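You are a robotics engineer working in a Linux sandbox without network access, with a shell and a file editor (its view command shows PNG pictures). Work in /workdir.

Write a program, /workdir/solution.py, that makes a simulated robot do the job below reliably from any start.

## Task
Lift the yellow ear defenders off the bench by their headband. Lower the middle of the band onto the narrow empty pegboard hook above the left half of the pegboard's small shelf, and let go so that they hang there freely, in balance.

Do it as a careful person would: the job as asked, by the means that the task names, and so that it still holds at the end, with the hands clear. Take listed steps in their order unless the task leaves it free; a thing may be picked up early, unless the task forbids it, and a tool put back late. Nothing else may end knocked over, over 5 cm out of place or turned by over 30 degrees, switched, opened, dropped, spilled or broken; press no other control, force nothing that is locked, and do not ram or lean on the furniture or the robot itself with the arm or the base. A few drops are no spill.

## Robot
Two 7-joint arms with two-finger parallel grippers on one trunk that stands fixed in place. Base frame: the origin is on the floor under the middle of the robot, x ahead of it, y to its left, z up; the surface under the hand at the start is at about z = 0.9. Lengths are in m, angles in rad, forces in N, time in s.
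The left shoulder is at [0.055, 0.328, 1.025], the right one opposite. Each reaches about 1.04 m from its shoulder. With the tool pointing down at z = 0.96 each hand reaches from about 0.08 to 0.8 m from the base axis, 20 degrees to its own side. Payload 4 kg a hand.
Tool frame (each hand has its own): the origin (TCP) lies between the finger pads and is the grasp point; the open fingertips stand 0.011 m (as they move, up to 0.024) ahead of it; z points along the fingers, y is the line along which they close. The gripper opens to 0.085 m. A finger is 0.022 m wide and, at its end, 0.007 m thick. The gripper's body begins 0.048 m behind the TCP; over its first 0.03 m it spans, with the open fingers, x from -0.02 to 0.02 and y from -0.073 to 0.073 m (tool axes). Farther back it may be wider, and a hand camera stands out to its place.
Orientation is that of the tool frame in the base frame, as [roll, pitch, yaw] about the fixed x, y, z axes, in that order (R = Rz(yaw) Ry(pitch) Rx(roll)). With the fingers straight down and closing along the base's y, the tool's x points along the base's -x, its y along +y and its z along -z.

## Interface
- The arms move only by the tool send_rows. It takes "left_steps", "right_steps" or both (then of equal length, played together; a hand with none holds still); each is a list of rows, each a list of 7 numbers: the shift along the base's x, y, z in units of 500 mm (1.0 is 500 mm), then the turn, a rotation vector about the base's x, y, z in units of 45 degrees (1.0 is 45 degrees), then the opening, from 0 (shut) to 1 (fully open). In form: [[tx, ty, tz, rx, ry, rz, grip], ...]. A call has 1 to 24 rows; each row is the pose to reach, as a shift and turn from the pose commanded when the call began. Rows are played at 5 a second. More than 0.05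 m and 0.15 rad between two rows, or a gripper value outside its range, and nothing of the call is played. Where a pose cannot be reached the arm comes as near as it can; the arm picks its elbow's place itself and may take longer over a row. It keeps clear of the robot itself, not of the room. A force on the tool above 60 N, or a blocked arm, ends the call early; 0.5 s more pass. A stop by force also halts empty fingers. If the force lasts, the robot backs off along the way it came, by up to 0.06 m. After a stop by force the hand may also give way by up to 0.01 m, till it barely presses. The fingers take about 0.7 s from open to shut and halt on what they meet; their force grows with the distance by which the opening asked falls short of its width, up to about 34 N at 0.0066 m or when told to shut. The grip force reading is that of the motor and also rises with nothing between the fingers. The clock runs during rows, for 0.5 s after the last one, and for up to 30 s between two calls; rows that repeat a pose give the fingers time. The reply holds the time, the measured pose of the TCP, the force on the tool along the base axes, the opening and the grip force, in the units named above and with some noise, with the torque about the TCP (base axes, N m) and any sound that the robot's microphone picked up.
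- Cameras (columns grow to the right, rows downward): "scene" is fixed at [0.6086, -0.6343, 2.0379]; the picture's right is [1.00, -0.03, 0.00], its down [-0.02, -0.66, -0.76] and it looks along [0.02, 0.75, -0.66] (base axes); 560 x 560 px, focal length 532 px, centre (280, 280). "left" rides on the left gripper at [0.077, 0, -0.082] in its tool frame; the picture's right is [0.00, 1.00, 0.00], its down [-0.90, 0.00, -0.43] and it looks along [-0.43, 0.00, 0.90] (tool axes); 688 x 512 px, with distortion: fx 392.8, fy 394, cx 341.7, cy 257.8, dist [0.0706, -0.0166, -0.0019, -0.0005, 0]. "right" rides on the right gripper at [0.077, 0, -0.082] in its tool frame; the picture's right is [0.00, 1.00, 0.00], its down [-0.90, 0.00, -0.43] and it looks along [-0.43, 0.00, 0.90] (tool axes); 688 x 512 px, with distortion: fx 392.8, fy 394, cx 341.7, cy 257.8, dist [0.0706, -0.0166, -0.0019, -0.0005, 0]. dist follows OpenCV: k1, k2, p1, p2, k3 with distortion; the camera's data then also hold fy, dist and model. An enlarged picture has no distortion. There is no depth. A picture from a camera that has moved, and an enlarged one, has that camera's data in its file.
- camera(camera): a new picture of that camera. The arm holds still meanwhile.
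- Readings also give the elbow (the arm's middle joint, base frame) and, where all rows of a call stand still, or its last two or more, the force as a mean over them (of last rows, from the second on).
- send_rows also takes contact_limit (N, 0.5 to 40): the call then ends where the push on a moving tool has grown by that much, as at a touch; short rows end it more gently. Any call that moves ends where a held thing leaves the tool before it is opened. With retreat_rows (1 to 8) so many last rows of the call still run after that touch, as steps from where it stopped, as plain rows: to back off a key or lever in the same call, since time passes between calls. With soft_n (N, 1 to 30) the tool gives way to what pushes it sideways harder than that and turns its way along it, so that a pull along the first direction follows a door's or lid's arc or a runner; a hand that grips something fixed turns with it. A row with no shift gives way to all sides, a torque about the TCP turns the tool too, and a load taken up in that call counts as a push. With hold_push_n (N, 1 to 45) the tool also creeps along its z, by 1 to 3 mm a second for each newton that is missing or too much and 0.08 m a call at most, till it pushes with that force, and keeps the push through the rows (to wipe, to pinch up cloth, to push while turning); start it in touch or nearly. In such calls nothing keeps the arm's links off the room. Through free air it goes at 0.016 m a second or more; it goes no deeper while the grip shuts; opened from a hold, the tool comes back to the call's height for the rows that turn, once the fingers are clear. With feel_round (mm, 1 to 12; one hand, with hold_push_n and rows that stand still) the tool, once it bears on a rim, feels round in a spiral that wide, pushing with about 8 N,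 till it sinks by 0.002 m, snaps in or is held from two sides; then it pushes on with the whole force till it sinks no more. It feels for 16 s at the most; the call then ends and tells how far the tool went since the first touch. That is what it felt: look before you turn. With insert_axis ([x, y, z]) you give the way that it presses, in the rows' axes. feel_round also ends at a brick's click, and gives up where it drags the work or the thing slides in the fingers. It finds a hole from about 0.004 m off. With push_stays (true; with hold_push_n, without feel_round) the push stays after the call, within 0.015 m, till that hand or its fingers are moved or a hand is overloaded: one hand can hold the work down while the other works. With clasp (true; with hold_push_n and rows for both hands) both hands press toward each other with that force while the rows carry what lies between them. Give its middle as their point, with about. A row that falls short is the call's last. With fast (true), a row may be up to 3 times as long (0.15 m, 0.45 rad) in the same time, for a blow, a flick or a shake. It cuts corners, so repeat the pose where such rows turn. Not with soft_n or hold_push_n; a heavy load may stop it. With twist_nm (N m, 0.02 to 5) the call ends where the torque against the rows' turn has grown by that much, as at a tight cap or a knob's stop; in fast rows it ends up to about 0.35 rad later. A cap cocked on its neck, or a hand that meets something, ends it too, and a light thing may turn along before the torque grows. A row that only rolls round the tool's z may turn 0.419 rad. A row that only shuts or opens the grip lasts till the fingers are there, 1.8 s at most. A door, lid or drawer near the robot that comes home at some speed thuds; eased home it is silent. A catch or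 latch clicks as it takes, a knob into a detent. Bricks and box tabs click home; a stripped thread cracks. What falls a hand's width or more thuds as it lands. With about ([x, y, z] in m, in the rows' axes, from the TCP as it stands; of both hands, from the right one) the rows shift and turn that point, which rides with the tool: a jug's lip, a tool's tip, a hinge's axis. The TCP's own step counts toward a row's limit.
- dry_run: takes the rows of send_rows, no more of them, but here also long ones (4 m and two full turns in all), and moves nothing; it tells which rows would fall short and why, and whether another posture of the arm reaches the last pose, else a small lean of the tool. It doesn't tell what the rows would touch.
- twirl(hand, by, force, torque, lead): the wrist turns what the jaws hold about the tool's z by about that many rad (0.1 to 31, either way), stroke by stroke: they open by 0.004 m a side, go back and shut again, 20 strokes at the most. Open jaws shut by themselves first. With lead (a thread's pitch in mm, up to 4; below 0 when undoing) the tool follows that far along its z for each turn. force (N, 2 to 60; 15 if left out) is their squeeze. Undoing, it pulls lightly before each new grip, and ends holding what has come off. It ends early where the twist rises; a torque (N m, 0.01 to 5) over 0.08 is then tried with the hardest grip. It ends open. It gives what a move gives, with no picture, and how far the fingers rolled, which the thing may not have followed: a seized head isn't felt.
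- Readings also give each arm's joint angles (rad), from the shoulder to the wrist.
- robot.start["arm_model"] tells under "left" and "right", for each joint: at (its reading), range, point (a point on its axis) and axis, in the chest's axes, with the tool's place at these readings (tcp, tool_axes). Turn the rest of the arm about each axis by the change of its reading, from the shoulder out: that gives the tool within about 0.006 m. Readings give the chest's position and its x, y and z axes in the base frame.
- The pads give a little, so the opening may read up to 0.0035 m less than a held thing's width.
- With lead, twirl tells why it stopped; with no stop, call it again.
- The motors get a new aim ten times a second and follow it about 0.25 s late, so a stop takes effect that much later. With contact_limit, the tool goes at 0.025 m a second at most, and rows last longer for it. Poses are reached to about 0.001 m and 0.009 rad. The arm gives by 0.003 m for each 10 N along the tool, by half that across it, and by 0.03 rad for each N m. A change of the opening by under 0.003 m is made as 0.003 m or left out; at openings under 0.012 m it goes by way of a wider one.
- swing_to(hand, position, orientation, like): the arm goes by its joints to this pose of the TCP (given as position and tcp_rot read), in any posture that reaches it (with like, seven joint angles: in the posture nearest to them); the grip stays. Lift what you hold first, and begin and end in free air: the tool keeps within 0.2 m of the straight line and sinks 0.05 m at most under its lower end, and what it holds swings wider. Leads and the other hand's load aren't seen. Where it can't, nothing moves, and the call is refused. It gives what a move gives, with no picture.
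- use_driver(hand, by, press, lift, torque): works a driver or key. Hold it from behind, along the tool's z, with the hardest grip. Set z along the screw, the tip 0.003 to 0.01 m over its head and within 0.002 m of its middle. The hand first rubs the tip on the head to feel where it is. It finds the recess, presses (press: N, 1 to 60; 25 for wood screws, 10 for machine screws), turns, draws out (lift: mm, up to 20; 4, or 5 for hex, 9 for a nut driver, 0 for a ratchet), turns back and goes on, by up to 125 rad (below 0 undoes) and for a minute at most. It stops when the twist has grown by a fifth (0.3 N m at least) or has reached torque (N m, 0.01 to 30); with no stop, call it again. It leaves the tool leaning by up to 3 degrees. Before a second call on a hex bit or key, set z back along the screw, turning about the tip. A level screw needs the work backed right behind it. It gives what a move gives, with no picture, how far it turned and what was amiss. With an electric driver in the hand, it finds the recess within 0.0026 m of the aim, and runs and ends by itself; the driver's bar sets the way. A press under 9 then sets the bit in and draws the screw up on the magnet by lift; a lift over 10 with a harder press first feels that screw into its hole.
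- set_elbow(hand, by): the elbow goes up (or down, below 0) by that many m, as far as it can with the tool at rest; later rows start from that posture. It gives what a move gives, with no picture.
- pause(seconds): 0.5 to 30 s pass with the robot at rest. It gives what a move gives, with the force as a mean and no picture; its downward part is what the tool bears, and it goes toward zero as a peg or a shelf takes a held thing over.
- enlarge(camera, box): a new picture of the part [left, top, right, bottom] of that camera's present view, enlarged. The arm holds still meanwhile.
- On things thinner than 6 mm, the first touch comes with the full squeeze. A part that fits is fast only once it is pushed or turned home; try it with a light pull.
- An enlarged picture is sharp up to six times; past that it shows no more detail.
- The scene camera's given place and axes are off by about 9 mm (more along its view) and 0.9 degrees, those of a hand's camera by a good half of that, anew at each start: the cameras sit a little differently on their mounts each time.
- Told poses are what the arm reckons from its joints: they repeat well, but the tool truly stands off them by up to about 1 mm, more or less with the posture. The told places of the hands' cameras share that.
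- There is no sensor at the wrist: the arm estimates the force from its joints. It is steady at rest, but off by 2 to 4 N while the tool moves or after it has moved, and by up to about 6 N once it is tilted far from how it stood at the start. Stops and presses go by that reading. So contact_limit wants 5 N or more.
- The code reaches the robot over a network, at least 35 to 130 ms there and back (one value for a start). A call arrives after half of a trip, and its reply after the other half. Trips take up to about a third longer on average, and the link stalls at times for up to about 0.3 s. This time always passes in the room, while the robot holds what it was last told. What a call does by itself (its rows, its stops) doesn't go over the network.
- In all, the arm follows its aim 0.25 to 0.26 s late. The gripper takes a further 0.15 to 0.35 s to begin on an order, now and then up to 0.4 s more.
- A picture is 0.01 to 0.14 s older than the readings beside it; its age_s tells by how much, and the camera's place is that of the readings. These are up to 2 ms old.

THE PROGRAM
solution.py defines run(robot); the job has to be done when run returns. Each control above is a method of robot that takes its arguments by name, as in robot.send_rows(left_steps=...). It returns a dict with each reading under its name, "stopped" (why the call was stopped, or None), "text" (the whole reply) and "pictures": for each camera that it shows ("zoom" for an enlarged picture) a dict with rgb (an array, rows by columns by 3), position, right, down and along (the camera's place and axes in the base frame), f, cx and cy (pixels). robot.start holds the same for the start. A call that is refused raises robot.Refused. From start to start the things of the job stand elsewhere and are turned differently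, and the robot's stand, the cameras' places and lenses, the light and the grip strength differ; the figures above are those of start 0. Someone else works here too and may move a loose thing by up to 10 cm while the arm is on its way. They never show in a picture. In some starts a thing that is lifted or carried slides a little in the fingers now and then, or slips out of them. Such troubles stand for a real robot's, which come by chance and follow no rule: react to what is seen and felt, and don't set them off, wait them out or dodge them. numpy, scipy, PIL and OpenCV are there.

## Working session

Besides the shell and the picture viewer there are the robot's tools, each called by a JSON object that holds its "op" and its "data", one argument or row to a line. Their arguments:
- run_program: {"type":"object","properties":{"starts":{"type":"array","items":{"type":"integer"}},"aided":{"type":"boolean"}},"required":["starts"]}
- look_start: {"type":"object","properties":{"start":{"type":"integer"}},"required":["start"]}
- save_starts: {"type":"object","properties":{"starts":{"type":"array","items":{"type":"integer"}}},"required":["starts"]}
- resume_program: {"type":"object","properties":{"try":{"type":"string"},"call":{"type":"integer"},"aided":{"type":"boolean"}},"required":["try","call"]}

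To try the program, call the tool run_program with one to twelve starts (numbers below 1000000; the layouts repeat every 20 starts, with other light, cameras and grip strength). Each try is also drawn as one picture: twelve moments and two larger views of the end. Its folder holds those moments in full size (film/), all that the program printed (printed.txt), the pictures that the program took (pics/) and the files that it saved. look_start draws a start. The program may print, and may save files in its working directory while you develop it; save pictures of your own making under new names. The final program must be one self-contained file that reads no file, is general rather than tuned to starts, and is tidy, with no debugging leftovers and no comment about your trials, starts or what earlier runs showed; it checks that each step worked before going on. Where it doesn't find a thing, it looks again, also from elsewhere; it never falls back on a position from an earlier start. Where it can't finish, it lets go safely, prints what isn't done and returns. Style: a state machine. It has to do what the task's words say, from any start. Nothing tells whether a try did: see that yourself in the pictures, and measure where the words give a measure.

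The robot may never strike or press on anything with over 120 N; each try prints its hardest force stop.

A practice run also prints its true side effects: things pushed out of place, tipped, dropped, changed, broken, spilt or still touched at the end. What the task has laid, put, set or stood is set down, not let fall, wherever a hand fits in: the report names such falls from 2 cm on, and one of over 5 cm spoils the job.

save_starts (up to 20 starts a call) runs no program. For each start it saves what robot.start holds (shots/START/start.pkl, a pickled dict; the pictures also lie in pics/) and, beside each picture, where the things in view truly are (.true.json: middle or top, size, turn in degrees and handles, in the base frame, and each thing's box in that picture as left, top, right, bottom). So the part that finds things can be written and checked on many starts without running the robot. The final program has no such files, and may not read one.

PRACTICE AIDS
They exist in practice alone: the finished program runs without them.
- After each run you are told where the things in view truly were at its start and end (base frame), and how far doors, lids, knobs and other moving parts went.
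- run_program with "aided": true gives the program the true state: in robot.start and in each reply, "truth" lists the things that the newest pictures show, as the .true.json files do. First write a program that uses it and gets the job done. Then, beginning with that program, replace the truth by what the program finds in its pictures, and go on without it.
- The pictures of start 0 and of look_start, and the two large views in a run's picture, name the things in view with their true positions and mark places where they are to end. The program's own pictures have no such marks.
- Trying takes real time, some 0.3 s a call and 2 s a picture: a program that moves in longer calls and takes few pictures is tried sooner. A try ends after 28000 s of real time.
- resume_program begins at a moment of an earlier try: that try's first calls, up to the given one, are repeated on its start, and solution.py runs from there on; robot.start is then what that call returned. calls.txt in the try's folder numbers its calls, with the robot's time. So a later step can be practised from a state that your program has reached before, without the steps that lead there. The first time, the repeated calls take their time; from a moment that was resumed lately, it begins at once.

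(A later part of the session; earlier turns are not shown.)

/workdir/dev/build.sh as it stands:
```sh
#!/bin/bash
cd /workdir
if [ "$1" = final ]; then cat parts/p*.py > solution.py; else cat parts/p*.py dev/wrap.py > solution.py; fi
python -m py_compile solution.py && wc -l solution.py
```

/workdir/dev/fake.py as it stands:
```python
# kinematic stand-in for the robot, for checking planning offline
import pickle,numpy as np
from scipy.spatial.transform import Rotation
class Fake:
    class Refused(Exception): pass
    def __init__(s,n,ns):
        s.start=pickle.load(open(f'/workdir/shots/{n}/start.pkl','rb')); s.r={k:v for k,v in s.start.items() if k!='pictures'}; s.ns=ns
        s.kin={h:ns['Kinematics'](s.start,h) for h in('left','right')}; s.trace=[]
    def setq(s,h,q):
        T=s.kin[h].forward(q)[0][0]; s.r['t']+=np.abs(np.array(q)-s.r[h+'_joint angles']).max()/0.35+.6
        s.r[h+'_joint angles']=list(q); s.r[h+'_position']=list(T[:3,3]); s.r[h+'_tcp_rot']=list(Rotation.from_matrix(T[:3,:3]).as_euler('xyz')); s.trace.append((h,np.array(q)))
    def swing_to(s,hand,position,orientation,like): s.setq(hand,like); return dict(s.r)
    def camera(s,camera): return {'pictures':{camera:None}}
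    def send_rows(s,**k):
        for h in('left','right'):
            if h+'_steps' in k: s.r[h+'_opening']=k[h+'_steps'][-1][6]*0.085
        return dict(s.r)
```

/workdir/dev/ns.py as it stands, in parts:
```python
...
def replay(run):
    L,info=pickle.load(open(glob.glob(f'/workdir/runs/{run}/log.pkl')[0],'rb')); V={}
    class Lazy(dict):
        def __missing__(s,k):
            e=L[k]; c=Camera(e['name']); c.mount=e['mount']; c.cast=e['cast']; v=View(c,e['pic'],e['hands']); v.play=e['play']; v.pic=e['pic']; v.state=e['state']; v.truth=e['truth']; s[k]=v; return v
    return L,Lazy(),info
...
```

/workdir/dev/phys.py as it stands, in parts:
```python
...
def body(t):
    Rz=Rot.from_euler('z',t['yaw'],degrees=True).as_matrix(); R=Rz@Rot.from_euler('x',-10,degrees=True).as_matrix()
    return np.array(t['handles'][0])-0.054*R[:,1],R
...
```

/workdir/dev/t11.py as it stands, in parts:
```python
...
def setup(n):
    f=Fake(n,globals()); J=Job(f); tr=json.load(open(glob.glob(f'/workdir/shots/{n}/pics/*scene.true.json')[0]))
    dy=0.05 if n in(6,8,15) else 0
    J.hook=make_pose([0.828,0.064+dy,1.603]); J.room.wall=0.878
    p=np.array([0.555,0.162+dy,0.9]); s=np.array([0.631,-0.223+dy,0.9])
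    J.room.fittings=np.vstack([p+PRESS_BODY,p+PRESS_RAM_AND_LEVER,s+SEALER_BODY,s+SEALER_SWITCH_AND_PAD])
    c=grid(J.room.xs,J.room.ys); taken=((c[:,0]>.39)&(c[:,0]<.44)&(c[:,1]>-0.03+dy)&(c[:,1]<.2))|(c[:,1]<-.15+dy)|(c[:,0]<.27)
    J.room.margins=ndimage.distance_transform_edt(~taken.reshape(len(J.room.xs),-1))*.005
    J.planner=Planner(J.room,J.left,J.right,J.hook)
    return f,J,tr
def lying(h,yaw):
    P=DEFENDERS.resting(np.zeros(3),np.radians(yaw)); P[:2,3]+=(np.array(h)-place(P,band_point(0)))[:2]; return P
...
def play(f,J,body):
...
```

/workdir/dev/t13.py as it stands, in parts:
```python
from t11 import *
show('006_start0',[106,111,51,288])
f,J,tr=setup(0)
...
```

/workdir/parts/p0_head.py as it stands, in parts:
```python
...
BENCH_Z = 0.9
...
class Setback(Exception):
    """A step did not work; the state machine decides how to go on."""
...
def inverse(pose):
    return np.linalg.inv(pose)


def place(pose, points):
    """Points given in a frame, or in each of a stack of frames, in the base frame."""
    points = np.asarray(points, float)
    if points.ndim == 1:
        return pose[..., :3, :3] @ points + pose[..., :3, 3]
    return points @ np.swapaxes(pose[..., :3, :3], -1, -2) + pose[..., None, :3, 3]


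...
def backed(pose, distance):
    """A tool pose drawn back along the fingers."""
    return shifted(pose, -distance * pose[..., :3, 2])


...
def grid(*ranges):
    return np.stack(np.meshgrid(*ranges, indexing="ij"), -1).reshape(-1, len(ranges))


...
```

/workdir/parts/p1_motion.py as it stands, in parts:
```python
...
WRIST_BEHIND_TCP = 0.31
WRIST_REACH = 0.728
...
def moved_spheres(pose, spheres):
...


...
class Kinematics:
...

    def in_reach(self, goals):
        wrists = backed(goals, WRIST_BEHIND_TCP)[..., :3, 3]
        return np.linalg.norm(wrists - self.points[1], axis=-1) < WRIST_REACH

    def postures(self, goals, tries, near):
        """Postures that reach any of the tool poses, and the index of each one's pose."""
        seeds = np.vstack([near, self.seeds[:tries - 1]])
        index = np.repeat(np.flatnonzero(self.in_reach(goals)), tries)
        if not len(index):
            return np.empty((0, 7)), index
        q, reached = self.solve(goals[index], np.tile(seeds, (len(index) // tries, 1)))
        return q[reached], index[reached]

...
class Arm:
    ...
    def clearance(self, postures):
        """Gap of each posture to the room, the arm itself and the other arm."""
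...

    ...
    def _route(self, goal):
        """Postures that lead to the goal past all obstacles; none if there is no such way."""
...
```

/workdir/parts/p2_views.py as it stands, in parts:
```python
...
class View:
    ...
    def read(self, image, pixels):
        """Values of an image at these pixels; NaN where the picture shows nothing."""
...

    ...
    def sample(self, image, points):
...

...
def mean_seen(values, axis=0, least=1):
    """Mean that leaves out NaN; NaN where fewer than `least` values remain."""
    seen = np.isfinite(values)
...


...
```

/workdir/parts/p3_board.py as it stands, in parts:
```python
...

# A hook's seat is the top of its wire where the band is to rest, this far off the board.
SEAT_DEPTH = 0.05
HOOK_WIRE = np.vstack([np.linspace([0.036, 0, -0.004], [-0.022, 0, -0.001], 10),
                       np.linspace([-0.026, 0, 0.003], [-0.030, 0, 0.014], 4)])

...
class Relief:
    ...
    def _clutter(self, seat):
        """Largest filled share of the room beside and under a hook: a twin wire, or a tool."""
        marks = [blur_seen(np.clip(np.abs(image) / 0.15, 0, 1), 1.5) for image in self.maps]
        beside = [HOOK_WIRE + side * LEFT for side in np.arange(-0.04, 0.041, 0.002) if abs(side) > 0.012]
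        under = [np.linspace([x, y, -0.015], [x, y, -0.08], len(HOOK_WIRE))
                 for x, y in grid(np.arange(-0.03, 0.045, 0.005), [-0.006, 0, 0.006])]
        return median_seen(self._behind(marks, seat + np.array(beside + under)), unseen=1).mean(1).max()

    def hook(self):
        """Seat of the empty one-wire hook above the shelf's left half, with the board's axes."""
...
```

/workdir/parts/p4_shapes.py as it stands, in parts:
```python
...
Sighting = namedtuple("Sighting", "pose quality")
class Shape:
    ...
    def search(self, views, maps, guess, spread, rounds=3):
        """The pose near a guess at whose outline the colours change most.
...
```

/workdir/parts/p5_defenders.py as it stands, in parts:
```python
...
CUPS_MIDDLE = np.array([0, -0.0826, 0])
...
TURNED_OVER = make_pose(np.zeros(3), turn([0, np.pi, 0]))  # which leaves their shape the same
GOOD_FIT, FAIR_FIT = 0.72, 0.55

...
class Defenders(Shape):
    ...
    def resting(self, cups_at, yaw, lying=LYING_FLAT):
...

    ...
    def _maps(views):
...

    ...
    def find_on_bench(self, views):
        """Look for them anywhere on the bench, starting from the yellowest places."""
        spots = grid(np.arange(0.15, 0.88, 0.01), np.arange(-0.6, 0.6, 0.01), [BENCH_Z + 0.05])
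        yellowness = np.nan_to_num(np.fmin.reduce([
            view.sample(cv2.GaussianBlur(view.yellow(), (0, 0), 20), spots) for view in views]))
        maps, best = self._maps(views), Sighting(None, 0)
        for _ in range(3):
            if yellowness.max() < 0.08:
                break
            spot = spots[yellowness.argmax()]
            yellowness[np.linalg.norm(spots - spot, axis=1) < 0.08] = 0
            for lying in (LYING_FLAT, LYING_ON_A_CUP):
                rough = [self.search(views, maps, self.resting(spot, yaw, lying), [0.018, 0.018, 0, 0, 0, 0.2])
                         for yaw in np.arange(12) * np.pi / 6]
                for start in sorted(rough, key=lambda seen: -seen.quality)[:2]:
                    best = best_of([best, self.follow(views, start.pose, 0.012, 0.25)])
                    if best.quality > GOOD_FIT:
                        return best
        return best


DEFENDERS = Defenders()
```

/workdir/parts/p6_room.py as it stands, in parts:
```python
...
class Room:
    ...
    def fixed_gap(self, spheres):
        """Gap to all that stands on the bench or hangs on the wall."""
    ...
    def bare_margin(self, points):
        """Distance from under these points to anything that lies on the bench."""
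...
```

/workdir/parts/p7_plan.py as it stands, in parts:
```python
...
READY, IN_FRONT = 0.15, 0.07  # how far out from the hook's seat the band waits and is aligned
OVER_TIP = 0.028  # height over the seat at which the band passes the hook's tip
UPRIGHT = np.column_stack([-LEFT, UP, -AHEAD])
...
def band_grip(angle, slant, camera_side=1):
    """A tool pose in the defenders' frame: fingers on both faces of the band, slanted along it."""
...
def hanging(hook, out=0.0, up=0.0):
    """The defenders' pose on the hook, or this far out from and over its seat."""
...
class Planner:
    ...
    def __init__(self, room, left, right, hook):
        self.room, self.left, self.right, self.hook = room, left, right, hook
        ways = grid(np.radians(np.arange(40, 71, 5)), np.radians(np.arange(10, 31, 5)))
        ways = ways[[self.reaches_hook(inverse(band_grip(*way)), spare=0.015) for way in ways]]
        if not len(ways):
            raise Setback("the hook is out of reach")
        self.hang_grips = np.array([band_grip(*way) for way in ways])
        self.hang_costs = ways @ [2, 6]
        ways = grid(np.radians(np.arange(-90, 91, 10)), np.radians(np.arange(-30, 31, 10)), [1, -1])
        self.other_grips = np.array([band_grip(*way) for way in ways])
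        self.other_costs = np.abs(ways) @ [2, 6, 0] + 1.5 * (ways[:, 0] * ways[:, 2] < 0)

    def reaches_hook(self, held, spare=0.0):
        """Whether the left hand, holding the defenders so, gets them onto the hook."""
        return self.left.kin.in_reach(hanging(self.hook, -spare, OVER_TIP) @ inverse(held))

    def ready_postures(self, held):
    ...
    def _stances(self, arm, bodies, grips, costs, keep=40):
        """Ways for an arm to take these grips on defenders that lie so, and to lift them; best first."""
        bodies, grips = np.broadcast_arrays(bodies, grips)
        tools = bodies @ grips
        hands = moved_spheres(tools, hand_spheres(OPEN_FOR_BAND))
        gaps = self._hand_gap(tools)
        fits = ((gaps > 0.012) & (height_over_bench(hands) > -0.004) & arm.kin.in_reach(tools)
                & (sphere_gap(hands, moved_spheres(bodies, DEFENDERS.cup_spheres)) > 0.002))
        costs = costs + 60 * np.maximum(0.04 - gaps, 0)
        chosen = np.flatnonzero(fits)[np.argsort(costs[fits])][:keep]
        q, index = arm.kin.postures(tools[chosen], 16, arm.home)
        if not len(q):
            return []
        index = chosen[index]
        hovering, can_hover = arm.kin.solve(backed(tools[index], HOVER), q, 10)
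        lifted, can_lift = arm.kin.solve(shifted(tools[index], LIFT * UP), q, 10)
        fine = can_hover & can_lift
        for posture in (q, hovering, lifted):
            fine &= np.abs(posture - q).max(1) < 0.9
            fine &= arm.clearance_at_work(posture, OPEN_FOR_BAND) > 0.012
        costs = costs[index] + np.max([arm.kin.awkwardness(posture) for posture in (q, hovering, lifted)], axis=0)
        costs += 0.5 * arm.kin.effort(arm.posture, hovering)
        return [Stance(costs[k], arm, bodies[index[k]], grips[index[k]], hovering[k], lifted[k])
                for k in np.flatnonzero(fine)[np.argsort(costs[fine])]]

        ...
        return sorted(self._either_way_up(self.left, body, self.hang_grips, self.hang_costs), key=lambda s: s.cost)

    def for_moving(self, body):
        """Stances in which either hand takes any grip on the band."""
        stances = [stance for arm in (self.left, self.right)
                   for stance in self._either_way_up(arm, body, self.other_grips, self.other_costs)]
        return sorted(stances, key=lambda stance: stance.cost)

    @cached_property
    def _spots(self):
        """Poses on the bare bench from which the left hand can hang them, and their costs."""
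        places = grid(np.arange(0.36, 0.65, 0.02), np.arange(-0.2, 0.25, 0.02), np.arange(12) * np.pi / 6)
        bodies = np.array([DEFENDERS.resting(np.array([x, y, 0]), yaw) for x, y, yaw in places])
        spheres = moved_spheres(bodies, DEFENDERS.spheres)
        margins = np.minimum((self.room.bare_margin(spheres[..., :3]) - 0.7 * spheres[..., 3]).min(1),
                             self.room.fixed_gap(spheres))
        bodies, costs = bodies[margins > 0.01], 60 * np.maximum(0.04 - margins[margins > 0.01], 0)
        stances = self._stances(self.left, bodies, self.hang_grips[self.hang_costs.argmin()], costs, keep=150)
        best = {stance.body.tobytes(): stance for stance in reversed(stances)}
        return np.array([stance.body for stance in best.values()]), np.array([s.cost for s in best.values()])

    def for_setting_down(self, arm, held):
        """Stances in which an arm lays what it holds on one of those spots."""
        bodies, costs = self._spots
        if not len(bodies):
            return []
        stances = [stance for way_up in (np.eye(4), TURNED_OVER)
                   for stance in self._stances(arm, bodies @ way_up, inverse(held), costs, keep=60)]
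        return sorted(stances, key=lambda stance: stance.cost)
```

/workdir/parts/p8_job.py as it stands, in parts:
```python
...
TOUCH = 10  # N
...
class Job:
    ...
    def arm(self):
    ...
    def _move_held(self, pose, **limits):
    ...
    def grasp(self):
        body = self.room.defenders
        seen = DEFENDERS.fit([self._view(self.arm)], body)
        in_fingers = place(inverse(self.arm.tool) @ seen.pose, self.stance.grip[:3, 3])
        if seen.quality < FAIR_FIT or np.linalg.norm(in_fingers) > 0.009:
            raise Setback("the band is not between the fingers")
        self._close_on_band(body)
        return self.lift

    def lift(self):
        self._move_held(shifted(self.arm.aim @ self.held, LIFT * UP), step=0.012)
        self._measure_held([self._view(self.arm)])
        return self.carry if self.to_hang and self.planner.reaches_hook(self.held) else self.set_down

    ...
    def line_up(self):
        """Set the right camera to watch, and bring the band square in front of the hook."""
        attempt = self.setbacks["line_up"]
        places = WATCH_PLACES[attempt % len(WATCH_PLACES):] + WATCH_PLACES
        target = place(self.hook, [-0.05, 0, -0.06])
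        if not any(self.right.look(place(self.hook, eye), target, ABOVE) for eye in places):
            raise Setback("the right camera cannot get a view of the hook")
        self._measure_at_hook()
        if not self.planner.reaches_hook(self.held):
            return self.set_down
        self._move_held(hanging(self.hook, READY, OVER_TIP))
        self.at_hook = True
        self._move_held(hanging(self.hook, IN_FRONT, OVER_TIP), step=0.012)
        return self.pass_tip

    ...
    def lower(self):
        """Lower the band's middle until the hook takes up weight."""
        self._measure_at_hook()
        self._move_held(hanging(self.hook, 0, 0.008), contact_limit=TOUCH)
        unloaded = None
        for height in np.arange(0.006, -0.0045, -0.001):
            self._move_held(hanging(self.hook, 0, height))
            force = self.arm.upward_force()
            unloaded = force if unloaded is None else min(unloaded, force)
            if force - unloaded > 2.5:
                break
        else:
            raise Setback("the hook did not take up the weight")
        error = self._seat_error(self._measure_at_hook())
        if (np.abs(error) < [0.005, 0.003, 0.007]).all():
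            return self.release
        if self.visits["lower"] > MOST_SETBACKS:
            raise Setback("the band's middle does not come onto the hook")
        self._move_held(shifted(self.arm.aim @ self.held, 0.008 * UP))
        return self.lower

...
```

View /workdir/m0.png

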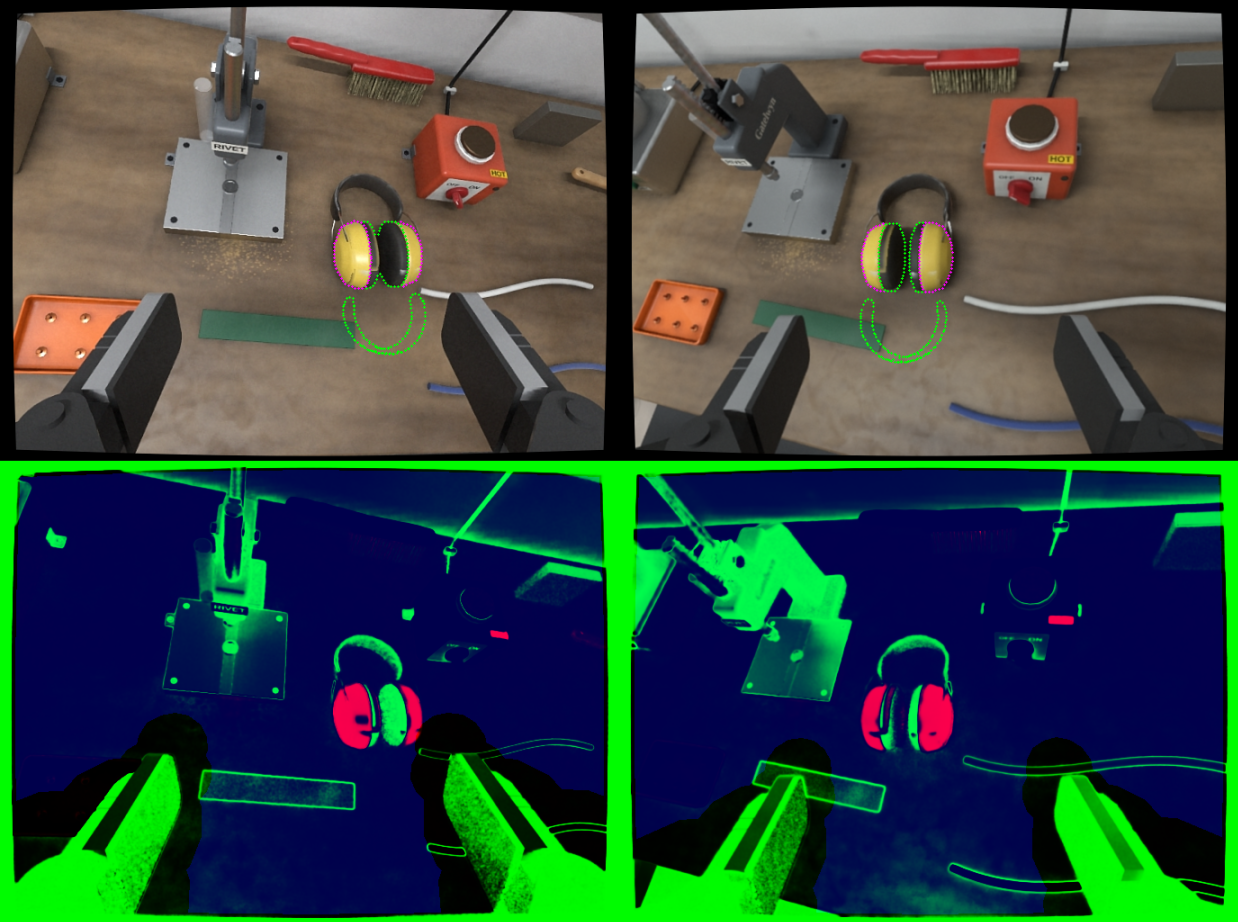

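```bash
cd /workdir; python - <<'E'
def rep(p,a,b):
    s=open(p).read(); assert s.count(a)==1,(p,a,s.count(a)); open(p,'w').write(s.replace(a,b))
p='parts/p5_defenders.py'
rep(p,'''        spots = grid(np.arange(0.15, 0.88, 0.01), np.arange(-0.6, 0.6, 0.01), [BENCH_Z + 0.05])
        yellowness = np.nan_to_num(np.fmin.reduce([
            view.sample(cv2.GaussianBlur(view.yellow(), (0, 0), 20), spots) for view in views]))
        maps, best = self._maps(views), Sighting(None, 0)
        for _ in range(3):
            if yellowness.max() < 0.08:
                break''','''        maps, best = self._maps(views), Sighting(None, 0)
        xs, ys = np.arange(0.15, 0.88, 0.005), np.arange(-0.6, 0.6, 0.005)
        spots = grid(xs, ys, [BENCH_Z + 0.05])
        yellow = np.nan_to_num(mean_seen([view.sample(view.yellow(), spots) for view in views]))
        yellowness = ndimage.gaussian_filter(yellow.reshape(len(xs), -1), 10).ravel()
        for _ in range(3):
            if yellowness.max() < 0.04:
                break''')
rep(p,"[:2]:\n                    best","[:3]:\n                    best")
rep(p,"GOOD_FIT, FAIR_FIT = 0.72, 0.55","GOOD_FIT, FAIR_FIT, SHADED_FIT = 0.72, 0.55, 0.35")
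p='parts/p1_motion.py'
rep(p,'''    def in_reach(self, goals):
        wrists = backed(goals, WRIST_BEHIND_TCP)[..., :3, 3]
        return np.linalg.norm(wrists - self.points[1], axis=-1) < WRIST_REACH
''','''    def spare_reach(self, goals):
        wrists = backed(goals, WRIST_BEHIND_TCP)[..., :3, 3]
        return WRIST_REACH - np.linalg.norm(wrists - self.points[1], axis=-1)
''')
rep(p,"np.flatnonzero(self.in_reach(goals))","np.flatnonzero(self.spare_reach(goals) > 0)")
p='parts/p7_plan.py'
rep(p,'''        ways = grid(np.radians(np.arange(40, 71, 5)), np.radians(np.arange(10, 31, 5)))
        ways = ways[[self.reaches_hook(inverse(band_grip(*way)), spare=0.015) for way in ways]]
        if not len(ways):
            raise Setback("the hook is out of reach")
        self.hang_grips = np.array([band_grip(*way) for way in ways])
        self.hang_costs = ways @ [2, 6]
''','''        ways = grid(np.radians(np.arange(40, 81, 5)), np.radians(np.arange(10, 36, 5)))
        grips = np.array([band_grip(*way) for way in ways])
        spare = self.spare_reach(inverse(grips))
        if spare.max() < 0.015:
            raise Setback("the hook is out of reach")
        # Reach to spare makes up for a band that turns a little in the fingers.
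        self.hang_grips = grips[spare >= 0.015]
        self.hang_costs = (ways @ [2, 3] + 150 * np.maximum(0.04 - spare, 0))[spare >= 0.015]
''')
rep(p,'''    def reaches_hook(self, held, spare=0.0):
        """Whether the left hand, holding the defenders so, gets them onto the hook."""
        return self.left.kin.in_reach(hanging(self.hook, -spare, OVER_TIP) @ inverse(held))
''','''    def spare_reach(self, held):
        """The reach that the left arm has left when it holds the defenders so over the hook."""
        return self.left.kin.spare_reach(hanging(self.hook, 0, OVER_TIP) @ inverse(held))
''')
rep(p,"& arm.kin.in_reach(tools)\n","& (arm.kin.spare_reach(tools) > 0)\n")
rep(p,"OVER_TIP = 0.028 ","OVER_TIP = 0.025 ")
p='parts/p8_job.py'
rep(p,"self.planner.reaches_hook(self.held) else","self.planner.spare_reach(self.held) > 0 else")
rep(p,"if not self.planner.reaches_hook(self.held):","if self.planner.spare_reach(self.held) < 0:")
rep(p,"if seen.quality < FAIR_FIT or np.linalg.norm(in_fingers)","if seen.quality < SHADED_FIT or np.linalg.norm(in_fingers)")
E
cd dev; cat > t14.py <<'E'
from ns import *
for run,ks in (('006_start11',[28,33]),('006_start0',[29,34]),('006_start0',[117,122]),('006_start0',[188,193])):
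    L,V,info=replay(run); views=[V[k] for k in ks]; t=time.time(); s=DEFENDERS.find_on_bench(views); print(s.quality,place(s.pose,CUPS_MIDDLE),time.time()-t)
    for e in L:
        if e['kind']=='view' and e['state'] in('inspect','lower') and e['truth']:
            print(e['state'],[(t.get('handles'),t.get('tilt'),t.get('centre')) for t in e['truth'] if 'ear' in t['name']][:1])
E
python t14.py; python t11.py | cut -c1-170
```

```text
0.8348214285714286 [ 0.4588 -0.0644  0.9394] 1.183016300201416
lower [([[0.829, 0.063, 1.633]], 100, [0.82, 0.063, 1.54])]
lower [([[0.829, 0.064, 1.633]], 100, [0.82, 0.063, 1.541])]
lower [([[0.828, 0.063, 1.61]], 100, [0.82, 0.063, 1.517])]
lower [([[0.828, 0.063, 1.61]], 100, [0.82, 0.063, 1.517])]
inspect [([[0.829, 0.063, 1.61]], 100, [0.82, 0.064, 1.517])]
inspect [([[0.829, 0.063, 1.61]], 100, [0.82, 0.064, 1.517])]
0.8961625282167043 [ 0.6308 -0.0315  0.9435] 1.0275554656982422
lower [([[0.83, 0.064, 1.634]], 99, [0.82, 0.063, 1.542])]
lower [([[0.83, 0.064, 1.634]], 99, [0.82, 0.063, 1.542])]
lower [([[0.829, 0.064, 1.61]], 99, [0.819, 0.063, 1.517])]
lower [([[0.829, 0.064, 1.61]], 99, [0.819, 0.063, 1.517])]
inspect [([[0.829, 0.064, 1.61]], 100, [0.82, 0.064, 1.517])]
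inspect [([[0.829, 0.064, 1.61]], 100, [0.82, 0.064, 1.517])]
0.8947368421052632 [ 0.3606 -0.0795  0.9434] 1.1671640872955322
lower [([[0.83, 0.064, 1.634]], 99, [0.82, 0.063, 1.542])]
lower [([[0.83, 0.064, 1.634]], 99, [0.82, 0.063, 1.542])]
lower [([[0.829, 0.064, 1.61]], 99, [0.819, 0.063, 1.517])]
lower [([[0.829, 0.064, 1.61]], 99, [0.819, 0.063, 1.517])]
inspect [([[0.829, 0.064, 1.61]], 100, [0.82, 0.064, 1.517])]
inspect [([[0.829, 0.064, 1.61]], 100, [0.82, 0.064, 1.517])]
0.8306010928961749 [ 0.3604 -0.0798  0.9442] 1.2001903057098389
lower [([[0.83, 0.064, 1.634]], 99, [0.82, 0.063, 1.542])]
lower [([[0.83, 0.064, 1.634]], 99, [0.82, 0.063, 1.542])]
lower [([[0.829, 0.064, 1.61]], 99, [0.819, 0.063, 1.517])]
lower [([[0.829, 0.064, 1.61]], 99, [0.819, 0.063, 1.517])]
inspect [([[0.829, 0.064, 1.61]], 100, [0.82, 0.064, 1.517])]
inspect [([[0.829, 0.064, 1.61]], 100, [0.82, 0.064, 1.517])]
0 FAIL the right arm finds no free way
1 FAIL the right arm finds no free way
2 -139.0 r(-80, -20, -1) c5.8 gap0.014 cpu0.4 t15 | put [ 0.52 -0.06] 0 cpu0.7 t9 | l(60, 25, 1) c2.6 gap0.055 cpu0.2 t18 | carry cpu0.5 t7 [-1.8 -0.4 -1.7  1.3  0.6 -0.3
3 55.0 l(50, 20, 1) c7.9 gap0.061 cpu0.2 t17 | carry cpu0.5 t8 [ 1.1  0.1  0.8  1.2  1.3  0.1 -0.7] | [True]
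4 -135.0 r(-90, -20, -1) c5.7 gap0.029 cpu0.5 t16 | put [ 0.52 -0.06] 0 cpu0.7 t9 | l(60, 25, 1) c2.6 gap0.055 cpu0.2 t18 | carry cpu0.5 t7 [-1.8 -0.4 -1.7  1.3  0.6 -0.3
5 -13.0 l(90, 10, -1) c8.3 gap0.023 cpu0.3 t21 | put [ 0.52 -0.06] 0 cpu0.7 t2 | l(60, 25, 1) c2.0 gap0.055 cpu0.2 t11 | carry cpu0.4 t8 [ 0.3  0.1 -0.2  1.3  2.4  0.3 -1
6 179.0 r(-90, 0, -1) c3.5 gap0.022 cpu0.8 t15 | put [0.56 0.  ] 60 cpu1.2 t15 | l(60, 20, 1) c4.0 gap0.075 cpu0.2 t19 | carry cpu0.4 t8 [-1.8 -0.3 -1.7  1.3  1.1 -0.2 -0
7 4.0 l(60, 25, 1) c2.3 gap0.049 cpu0.2 t15 | carry cpu0.4 t8 [ 0.3  0.1 -0.2  1.3  2.4  0.3 -1.8] | [True]
8 -49.0 r(-70, -30, -1) c5.5 gap0.053 cpu0.6 t17 | put [0.52 0.  ] 0 cpu0.8 t3 | l(60, 20, 1) c2.0 gap0.047 cpu0.4 t19 | carry cpu0.6 t6 [-1.8 -0.3 -1.7  1.3  1.1 -0.2 -0
9 -99.0 l(65, 25, 1) c3.2 gap0.043 cpu0.3 t17 | carry cpu0.4 t7 [ 0.6  0.1  0.2  1.3 -0.7 -0.4  1.2] | [True]
10 106.0 l(80, 10, 1) c9.8 gap0.038 cpu0.2 t25 | carry cpu0.5 t11 [ 1.5  0.3  1.3  1.2  0.8  0.3 -0.8] | [True]
11 -84.0 l(60, 25, 1) c2.5 gap0.044 cpu0.3 t16 | carry cpu0.0 t5 [ 0.7  0.1  0.4  1.3 -0.6 -0.3  1.1] | [True]
12 172.0 r(-40, -20, -1) c3.6 gap0.026 cpu0.7 t15 | put [ 0.54 -0.06] -60 cpu1.0 t9 | l(70, 20, 1) c3.5 gap0.032 cpu1.1 t23 | carry cpu0.4 t7 [ 0.5  0.1 -0.   1.3  2.   0
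13 FAIL the right arm finds no free way
14 176.0 r(-50, -20, -1) c2.8 gap0.038 cpu0.7 t15 | put [ 0.54 -0.06] -60 cpu0.6 t9 | l(70, 20, 1) c3.5 gap0.032 cpu1.1 t22 | carry cpu0.4 t7 [ 0.5  0.1 -0.   1.3  2.   0
15 79.0 l(80, 15, 1) c4.9 gap0.061 cpu0.2 t26 | carry cpu0.4 t15 [ 0.6  0.1  0.2  1.3  1.8  0.4 -1.5] | [True]
16 118.0 l(80, 10, 1) c13.6 gap0.036 cpu0.5 t27 | carry cpu0.5 t11 [ 0.5  0.2 -0.1  1.1 -1.7 -0.6  2. ] | [True]
17 -116.0 l(70, 20, 1) c2.9 gap0.048 cpu0.2 t18 | carry cpu0.4 t6 [ 1.5  0.3  1.5  1.3 -0.2 -0.1  0.3] | [True]
18 -86.0 l(70, 20, 1) c2.9 gap0.043 cpu0.2 t16 | carry cpu0.4 t6 [ 1.5  0.3  1.5  1.3 -0.1 -0.1  0.1] | [True]
19 33.0 l(55, 25, 1) c4.1 gap0.067 cpu0.2 t16 | carry cpu0.4 t9 [ 1.4  0.2  1.3  1.3  0.4 -0.2  0. ] | [True]
```

```bash
cd /workdir; python - <<'E'
def rep(p,a,b):
    s=open(p).read(); assert s.count(a)==1,(p,a,s.count(a)); open(p,'w').write(s.replace(a,b))
rep('parts/p3_board.py','''# A hook's seat is the top of its wire where the band is to rest, this far off the board.
SEAT_DEPTH = 0.05
HOOK_WIRE = np.vstack([np.linspace([0.036, 0, -0.004], [-0.022, 0, -0.001], 10),
                       np.linspace([-0.026, 0, 0.003], [-0.030, 0, 0.014], 4)])''','''# A hook's seat is where the band's inner face is to rest on its wire, this far off the board.
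SEAT_DEPTH = 0.05
HOOK_WIRE = np.vstack([np.linspace([0.036, 0, -0.008], [-0.022, 0, -0.005], 10),
                       np.linspace([-0.026, 0, -0.001], [-0.030, 0, 0.010], 4)])''')
rep('parts/p3_board.py',"np.linspace([x, y, -0.015], [x, y, -0.08]","np.linspace([x, y, -0.019], [x, y, -0.084]")
rep('parts/p8_job.py',"self._move_held(hanging(self.hook, 0, 0.008), contact_limit=TOUCH)","self._move_held(hanging(self.hook, 0, 0.006), contact_limit=TOUCH)")
rep('parts/p8_job.py',"np.arange(0.006, -0.0045, -0.001)","np.arange(0.004, -0.0065, -0.001)")
rep('parts/p8_job.py',"[0.005, 0.003, 0.007]","[0.005, 0.003, 0.006]")
E
cd dev; sed -i 's/0.064+dy,1.603/0.064+dy,1.607/' t11.py; cat > t14.py <<'E'
from t11 import *
import traceback
f,J,tr=setup(0)
T=[t for t in (tr if isinstance(tr,list) else tr['things']) if 'handles' in t and 'ear' in t['name']]
try: play(f,J,lying(T[0]['handles'][0],T[0]['yaw']))
except Setback: traceback.print_exc(limit=3)
a=J.arm; st=J.planner.for_setting_down(a,J.held); print(len(st),a.posture,a.clearance([a.posture]))
for s in st[:40:3]: print(s.cost,place(s.body,CUPS_MIDDLE/2),s.lifted,a.clearance([s.lifted]),len(a._route(s.lifted)))
E
python t14.py
```

```text
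0 [ 0.5326  0.3832 -0.0842  1.397   0.1062  1.203  -1.9998] [0.0731]Traceback (most recent call last):
  File "/workdir/dev/t14.py", line 5, in <module>
    try: play(f,J,lying(T[0]['handles'][0],T[0]['yaw']))
         ~~~~^^^^^^^^^^^^^^^^^^^^^^^^^^^^^^^^^^^^^^^^^^^
  File "/workdir/dev/t11.py", line 28, in play
    st=J.planner.for_setting_down(a,J.held); d=st[a.swing([x.lifted for x in st])]
                                                  ~~~~~~~^^^^^^^^^^^^^^^^^^^^^^^^
  File "/workdir/parts/p1_motion.py", line 249, in swing
    raise Setback(f"the {self.name} arm finds no free way")
ns.Setback: the right arm finds no free way
```

```bash
cd /workdir; python - <<'E'
p='parts/p7_plan.py'; s=open(p).read()
a=s.index("    @cached_property\n    def _spots"); b=s.index("    def for_setting_down")
s=s[:a]+'''    @cached_property
    def _spots(self):
        """Poses on the bare bench from which the left hand can hang them, and their costs."""
        places = grid(np.arange(0.36, 0.65, 0.02), np.arange(-0.2, 0.25, 0.02), [0])
        few = self.hang_costs.argsort()[:12:4]
        stances = []
        for yaw in np.arange(12) * np.pi / 6:
            bodies = np.array([DEFENDERS.resting(spot, yaw) for spot in places])
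            spheres = moved_spheres(bodies, DEFENDERS.spheres)
            margins = np.minimum((self.room.bare_margin(spheres[..., :3]) - 0.7 * spheres[..., 3]).min(1),
                                 self.room.fixed_gap(spheres))
            costs = 60 * np.maximum(0.04 - margins[margins > 0.01, None], 0) + self.hang_costs[few]
            stances += self._stances(self.left, bodies[margins > 0.01, None], self.hang_grips[few], costs, 60)
        best = {stance.body.tobytes(): stance for stance in sorted(stances, key=lambda s: -s.cost)}
        return np.array([stance.body for stance in best.values()]), np.array([s.cost for s in best.values()])

'''+s[b:]
s=s.replace('''        bodies, grips = np.broadcast_arrays(bodies, grips)
        tools = bodies @ grips
''','''        bodies, grips = (poses.reshape(-1, 4, 4) for poses in np.broadcast_arrays(bodies, grips))
        tools = bodies @ grips
''').replace("costs = costs + 60 * np.maximum(0.04 - gaps, 0)","costs = costs.ravel() + 60 * np.maximum(0.04 - gaps, 0)")
open(p,'w').write(s)
E
cd dev; python t11.py | cut -c1-190
```

```text
0 102.0 r(0, 0, -1) c-1.2 gap0.054 cpu0.7 t15 | put [ 0.52 -0.02] 180 cpu1.4 t6 | l(80, 25, 1) c5.4 gap0.050 cpu1.6 t23 | carry cpu0.1 t8 [ 0.5  0.2 -0.1  1.4 -0.8 -0.6  1.1] | [True]
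1 80.0 r(0, 0, -1) c-0.7 gap0.049 cpu1.0 t15 | put [ 0.52 -0.02] 180 cpu1.5 t7 | l(80, 25, 1) c5.4 gap0.050 cpu1.0 t23 | carry cpu0.0 t8 [ 0.5  0.2 -0.1  1.4 -0.8 -0.6  1.1] | [True]
2 -139.0 r(-80, -20, -1) c5.8 gap0.014 cpu0.4 t15 | put [ 0.52 -0.06] 0 cpu1.5 t9 | l(60, 25, 1) c2.6 gap0.055 cpu0.2 t18 | carry cpu0.5 t7 [-1.8 -0.3 -1.7  1.3  0.6 -0.3 -0.5] | [True]
3 55.0 l(50, 20, 1) c8.3 gap0.061 cpu0.2 t17 | carry cpu0.4 t8 [ 1.1  0.1  0.8  1.2  1.2  0.1 -0.5] | [True]
4 -135.0 r(-90, -20, -1) c5.7 gap0.029 cpu0.4 t16 | put [ 0.52 -0.06] 0 cpu1.7 t9 | l(60, 25, 1) c2.7 gap0.055 cpu0.2 t18 | carry cpu0.5 t7 [-1.8 -0.3 -1.7  1.3  0.6 -0.3 -0.5] | [True]
5 -13.0 l(90, 10, -1) c8.3 gap0.023 cpu0.3 t21 | put [ 0.52 -0.06] 0 cpu1.7 t2 | l(60, 25, 1) c2.0 gap0.055 cpu0.2 t11 | carry cpu0.4 t8 [ 0.5  0.1  0.1  1.3  2.5  0.3 -1.8] | [True]
6 179.0 r(-90, 0, -1) c3.5 gap0.022 cpu0.7 t15 | put [0.52 0.02] 180 cpu1.5 t1 | l(80, 25, 1) c4.8 gap0.045 cpu1.1 t23 | carry cpu0.0 t8 [ 0.1  0.1 -0.4  1.4 -0.7 -0.5  1. ] | [True]
7 4.0 l(60, 25, 1) c2.3 gap0.049 cpu0.2 t15 | carry cpu0.4 t8 [ 0.5  0.1  0.1  1.3  2.5  0.3 -1.8] | [True]
8 -49.0 r(-70, -30, -1) c5.5 gap0.053 cpu0.5 t17 | put [ 0.5 -0. ] -30 cpu1.6 t2 | l(80, 15, 1) c2.6 gap0.039 cpu0.3 t19 | carry cpu0.0 t6 [-1.7 -0.3 -1.7  1.3 -0.5  0.   0.4] | [True]
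9 -99.0 l(65, 25, 1) c3.2 gap0.043 cpu0.3 t17 | carry cpu0.6 t7 [ 0.6  0.1  0.2  1.3 -0.7 -0.3  1.2] | [True]
10 106.0 r(0, 0, -1) c-1.2 gap0.068 cpu0.7 t15 | put [ 0.52 -0.02] 180 cpu1.4 t6 | l(80, 25, 1) c5.4 gap0.050 cpu1.1 t23 | carry cpu0.0 t8 [ 0.5  0.2 -0.1  1.4 -0.8 -0.6  1.1] | [True]
11 -84.0 l(60, 25, 1) c2.5 gap0.044 cpu0.3 t16 | carry cpu0.0 t5 [ 0.8  0.1  0.4  1.3 -0.6 -0.3  1.1] | [True]
12 172.0 r(-40, -20, -1) c3.6 gap0.026 cpu0.7 t15 | put [ 0.56 -0.02] -90 cpu1.9 t8 | l(70, 25, 1) c4.9 gap0.016 cpu2.3 t21 | carry cpu0.1 t6 [ 0.5  0.1  0.   1.3 -0.7 -0.4  1.2] | [True]
13 85.0 r(0, 0, -1) c-1.0 gap0.077 cpu1.0 t16 | put [ 0.52 -0.02] 180 cpu2.0 t7 | l(80, 25, 1) c5.4 gap0.050 cpu1.1 t23 | carry cpu0.1 t8 [ 0.5  0.2 -0.1  1.4 -0.8 -0.6  1.1] | [True]
14 176.0 r(-50, -20, -1) c2.8 gap0.038 cpu0.7 t15 | put [ 0.54 -0.02] -90 cpu1.5 t7 | l(65, 25, 1) c4.7 gap0.015 cpu1.8 t20 | carry cpu0.0 t6 [ 0.4  0.1 -0.   1.3 -0.7 -0.4  1.3] | [True]
15 79.0 l(80, 15, 1) c4.9 gap0.061 cpu0.2 t26 | carry cpu0.5 t15 [ 0.6  0.1  0.1  1.3  1.7  0.4 -1.5] | [True]
16 118.0 r(0, 0, -1) c-1.2 gap0.058 cpu0.8 t15 | put [ 0.52 -0.02] 180 cpu1.5 t5 | l(80, 25, 1) c5.4 gap0.050 cpu1.1 t23 | carry cpu0.0 t8 [ 0.5  0.2 -0.1  1.4 -0.8 -0.6  1.1] | [True]
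17 -116.0 l(75, 20, 1) c3.0 gap0.054 cpu0.2 t17 | carry cpu0.4 t6 [ 1.6  0.4  1.6  1.3 -0.2 -0.1  0.1] | [True]
18 -86.0 l(65, 25, 1) c2.9 gap0.042 cpu0.2 t16 | carry cpu0.0 t6 [ 0.4  0.1 -0.   1.3 -0.7 -0.4  1.3] | [True]
19 33.0 l(55, 25, 1) c4.5 gap0.067 cpu0.2 t16 | carry cpu0.4 t9 [ 1.4  0.2  1.4  1.3  0.5 -0.2 -0.1] | [True]
```

```bash
cd /workdir; sed -i 's/costs = costs.ravel() + 60 \* np.maximum(0.04 - gaps, 0)/costs = costs.ravel() + 120 * np.maximum(0.04 - gaps, 0)/' parts/p7_plan.py; dev/build.sh
cat > dev/brief.sh <<'E'
#!/bin/bash
# short account of runs
for d in /workdir/runs/$1_start*; do echo "== $(basename $d)"; python - $d <<'P'
import sys,re
out=[]
for l in open(sys.argv[1]+'/said.txt'):
    w=l.split()
    if not w: continue
    if w[0]=='fit': out.append(re.search(r'q(\d\.\d+)',l).group(1)[1:])
    elif w[0]=='Fz': out.append('F%.0f'%float(w[1]))
    elif w[0]=='!!': out.append('touch' if 'as much as was asked' in l else '['+l.strip()[:130]+']')
    elif w[0]=='EXC': out.append('**'+l.strip()[4:110]+'**')
    else:
        x=w[0]
        if x=='choose_grip': x+='('+('L' if "'left'" in l else 'R')+('h' if 'True' in l else 'm')+')'
        if x in('survey_hook',): x+=l[l.index('['):].strip()
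        if x=='inspect': x+=l[l.rindex('['):].strip()+' '+w[1]
        out.append(x+';')
print(' '.join(out))
P
done
E
chmod +x dev/brief.sh
```

```text
1601 solution.py
```

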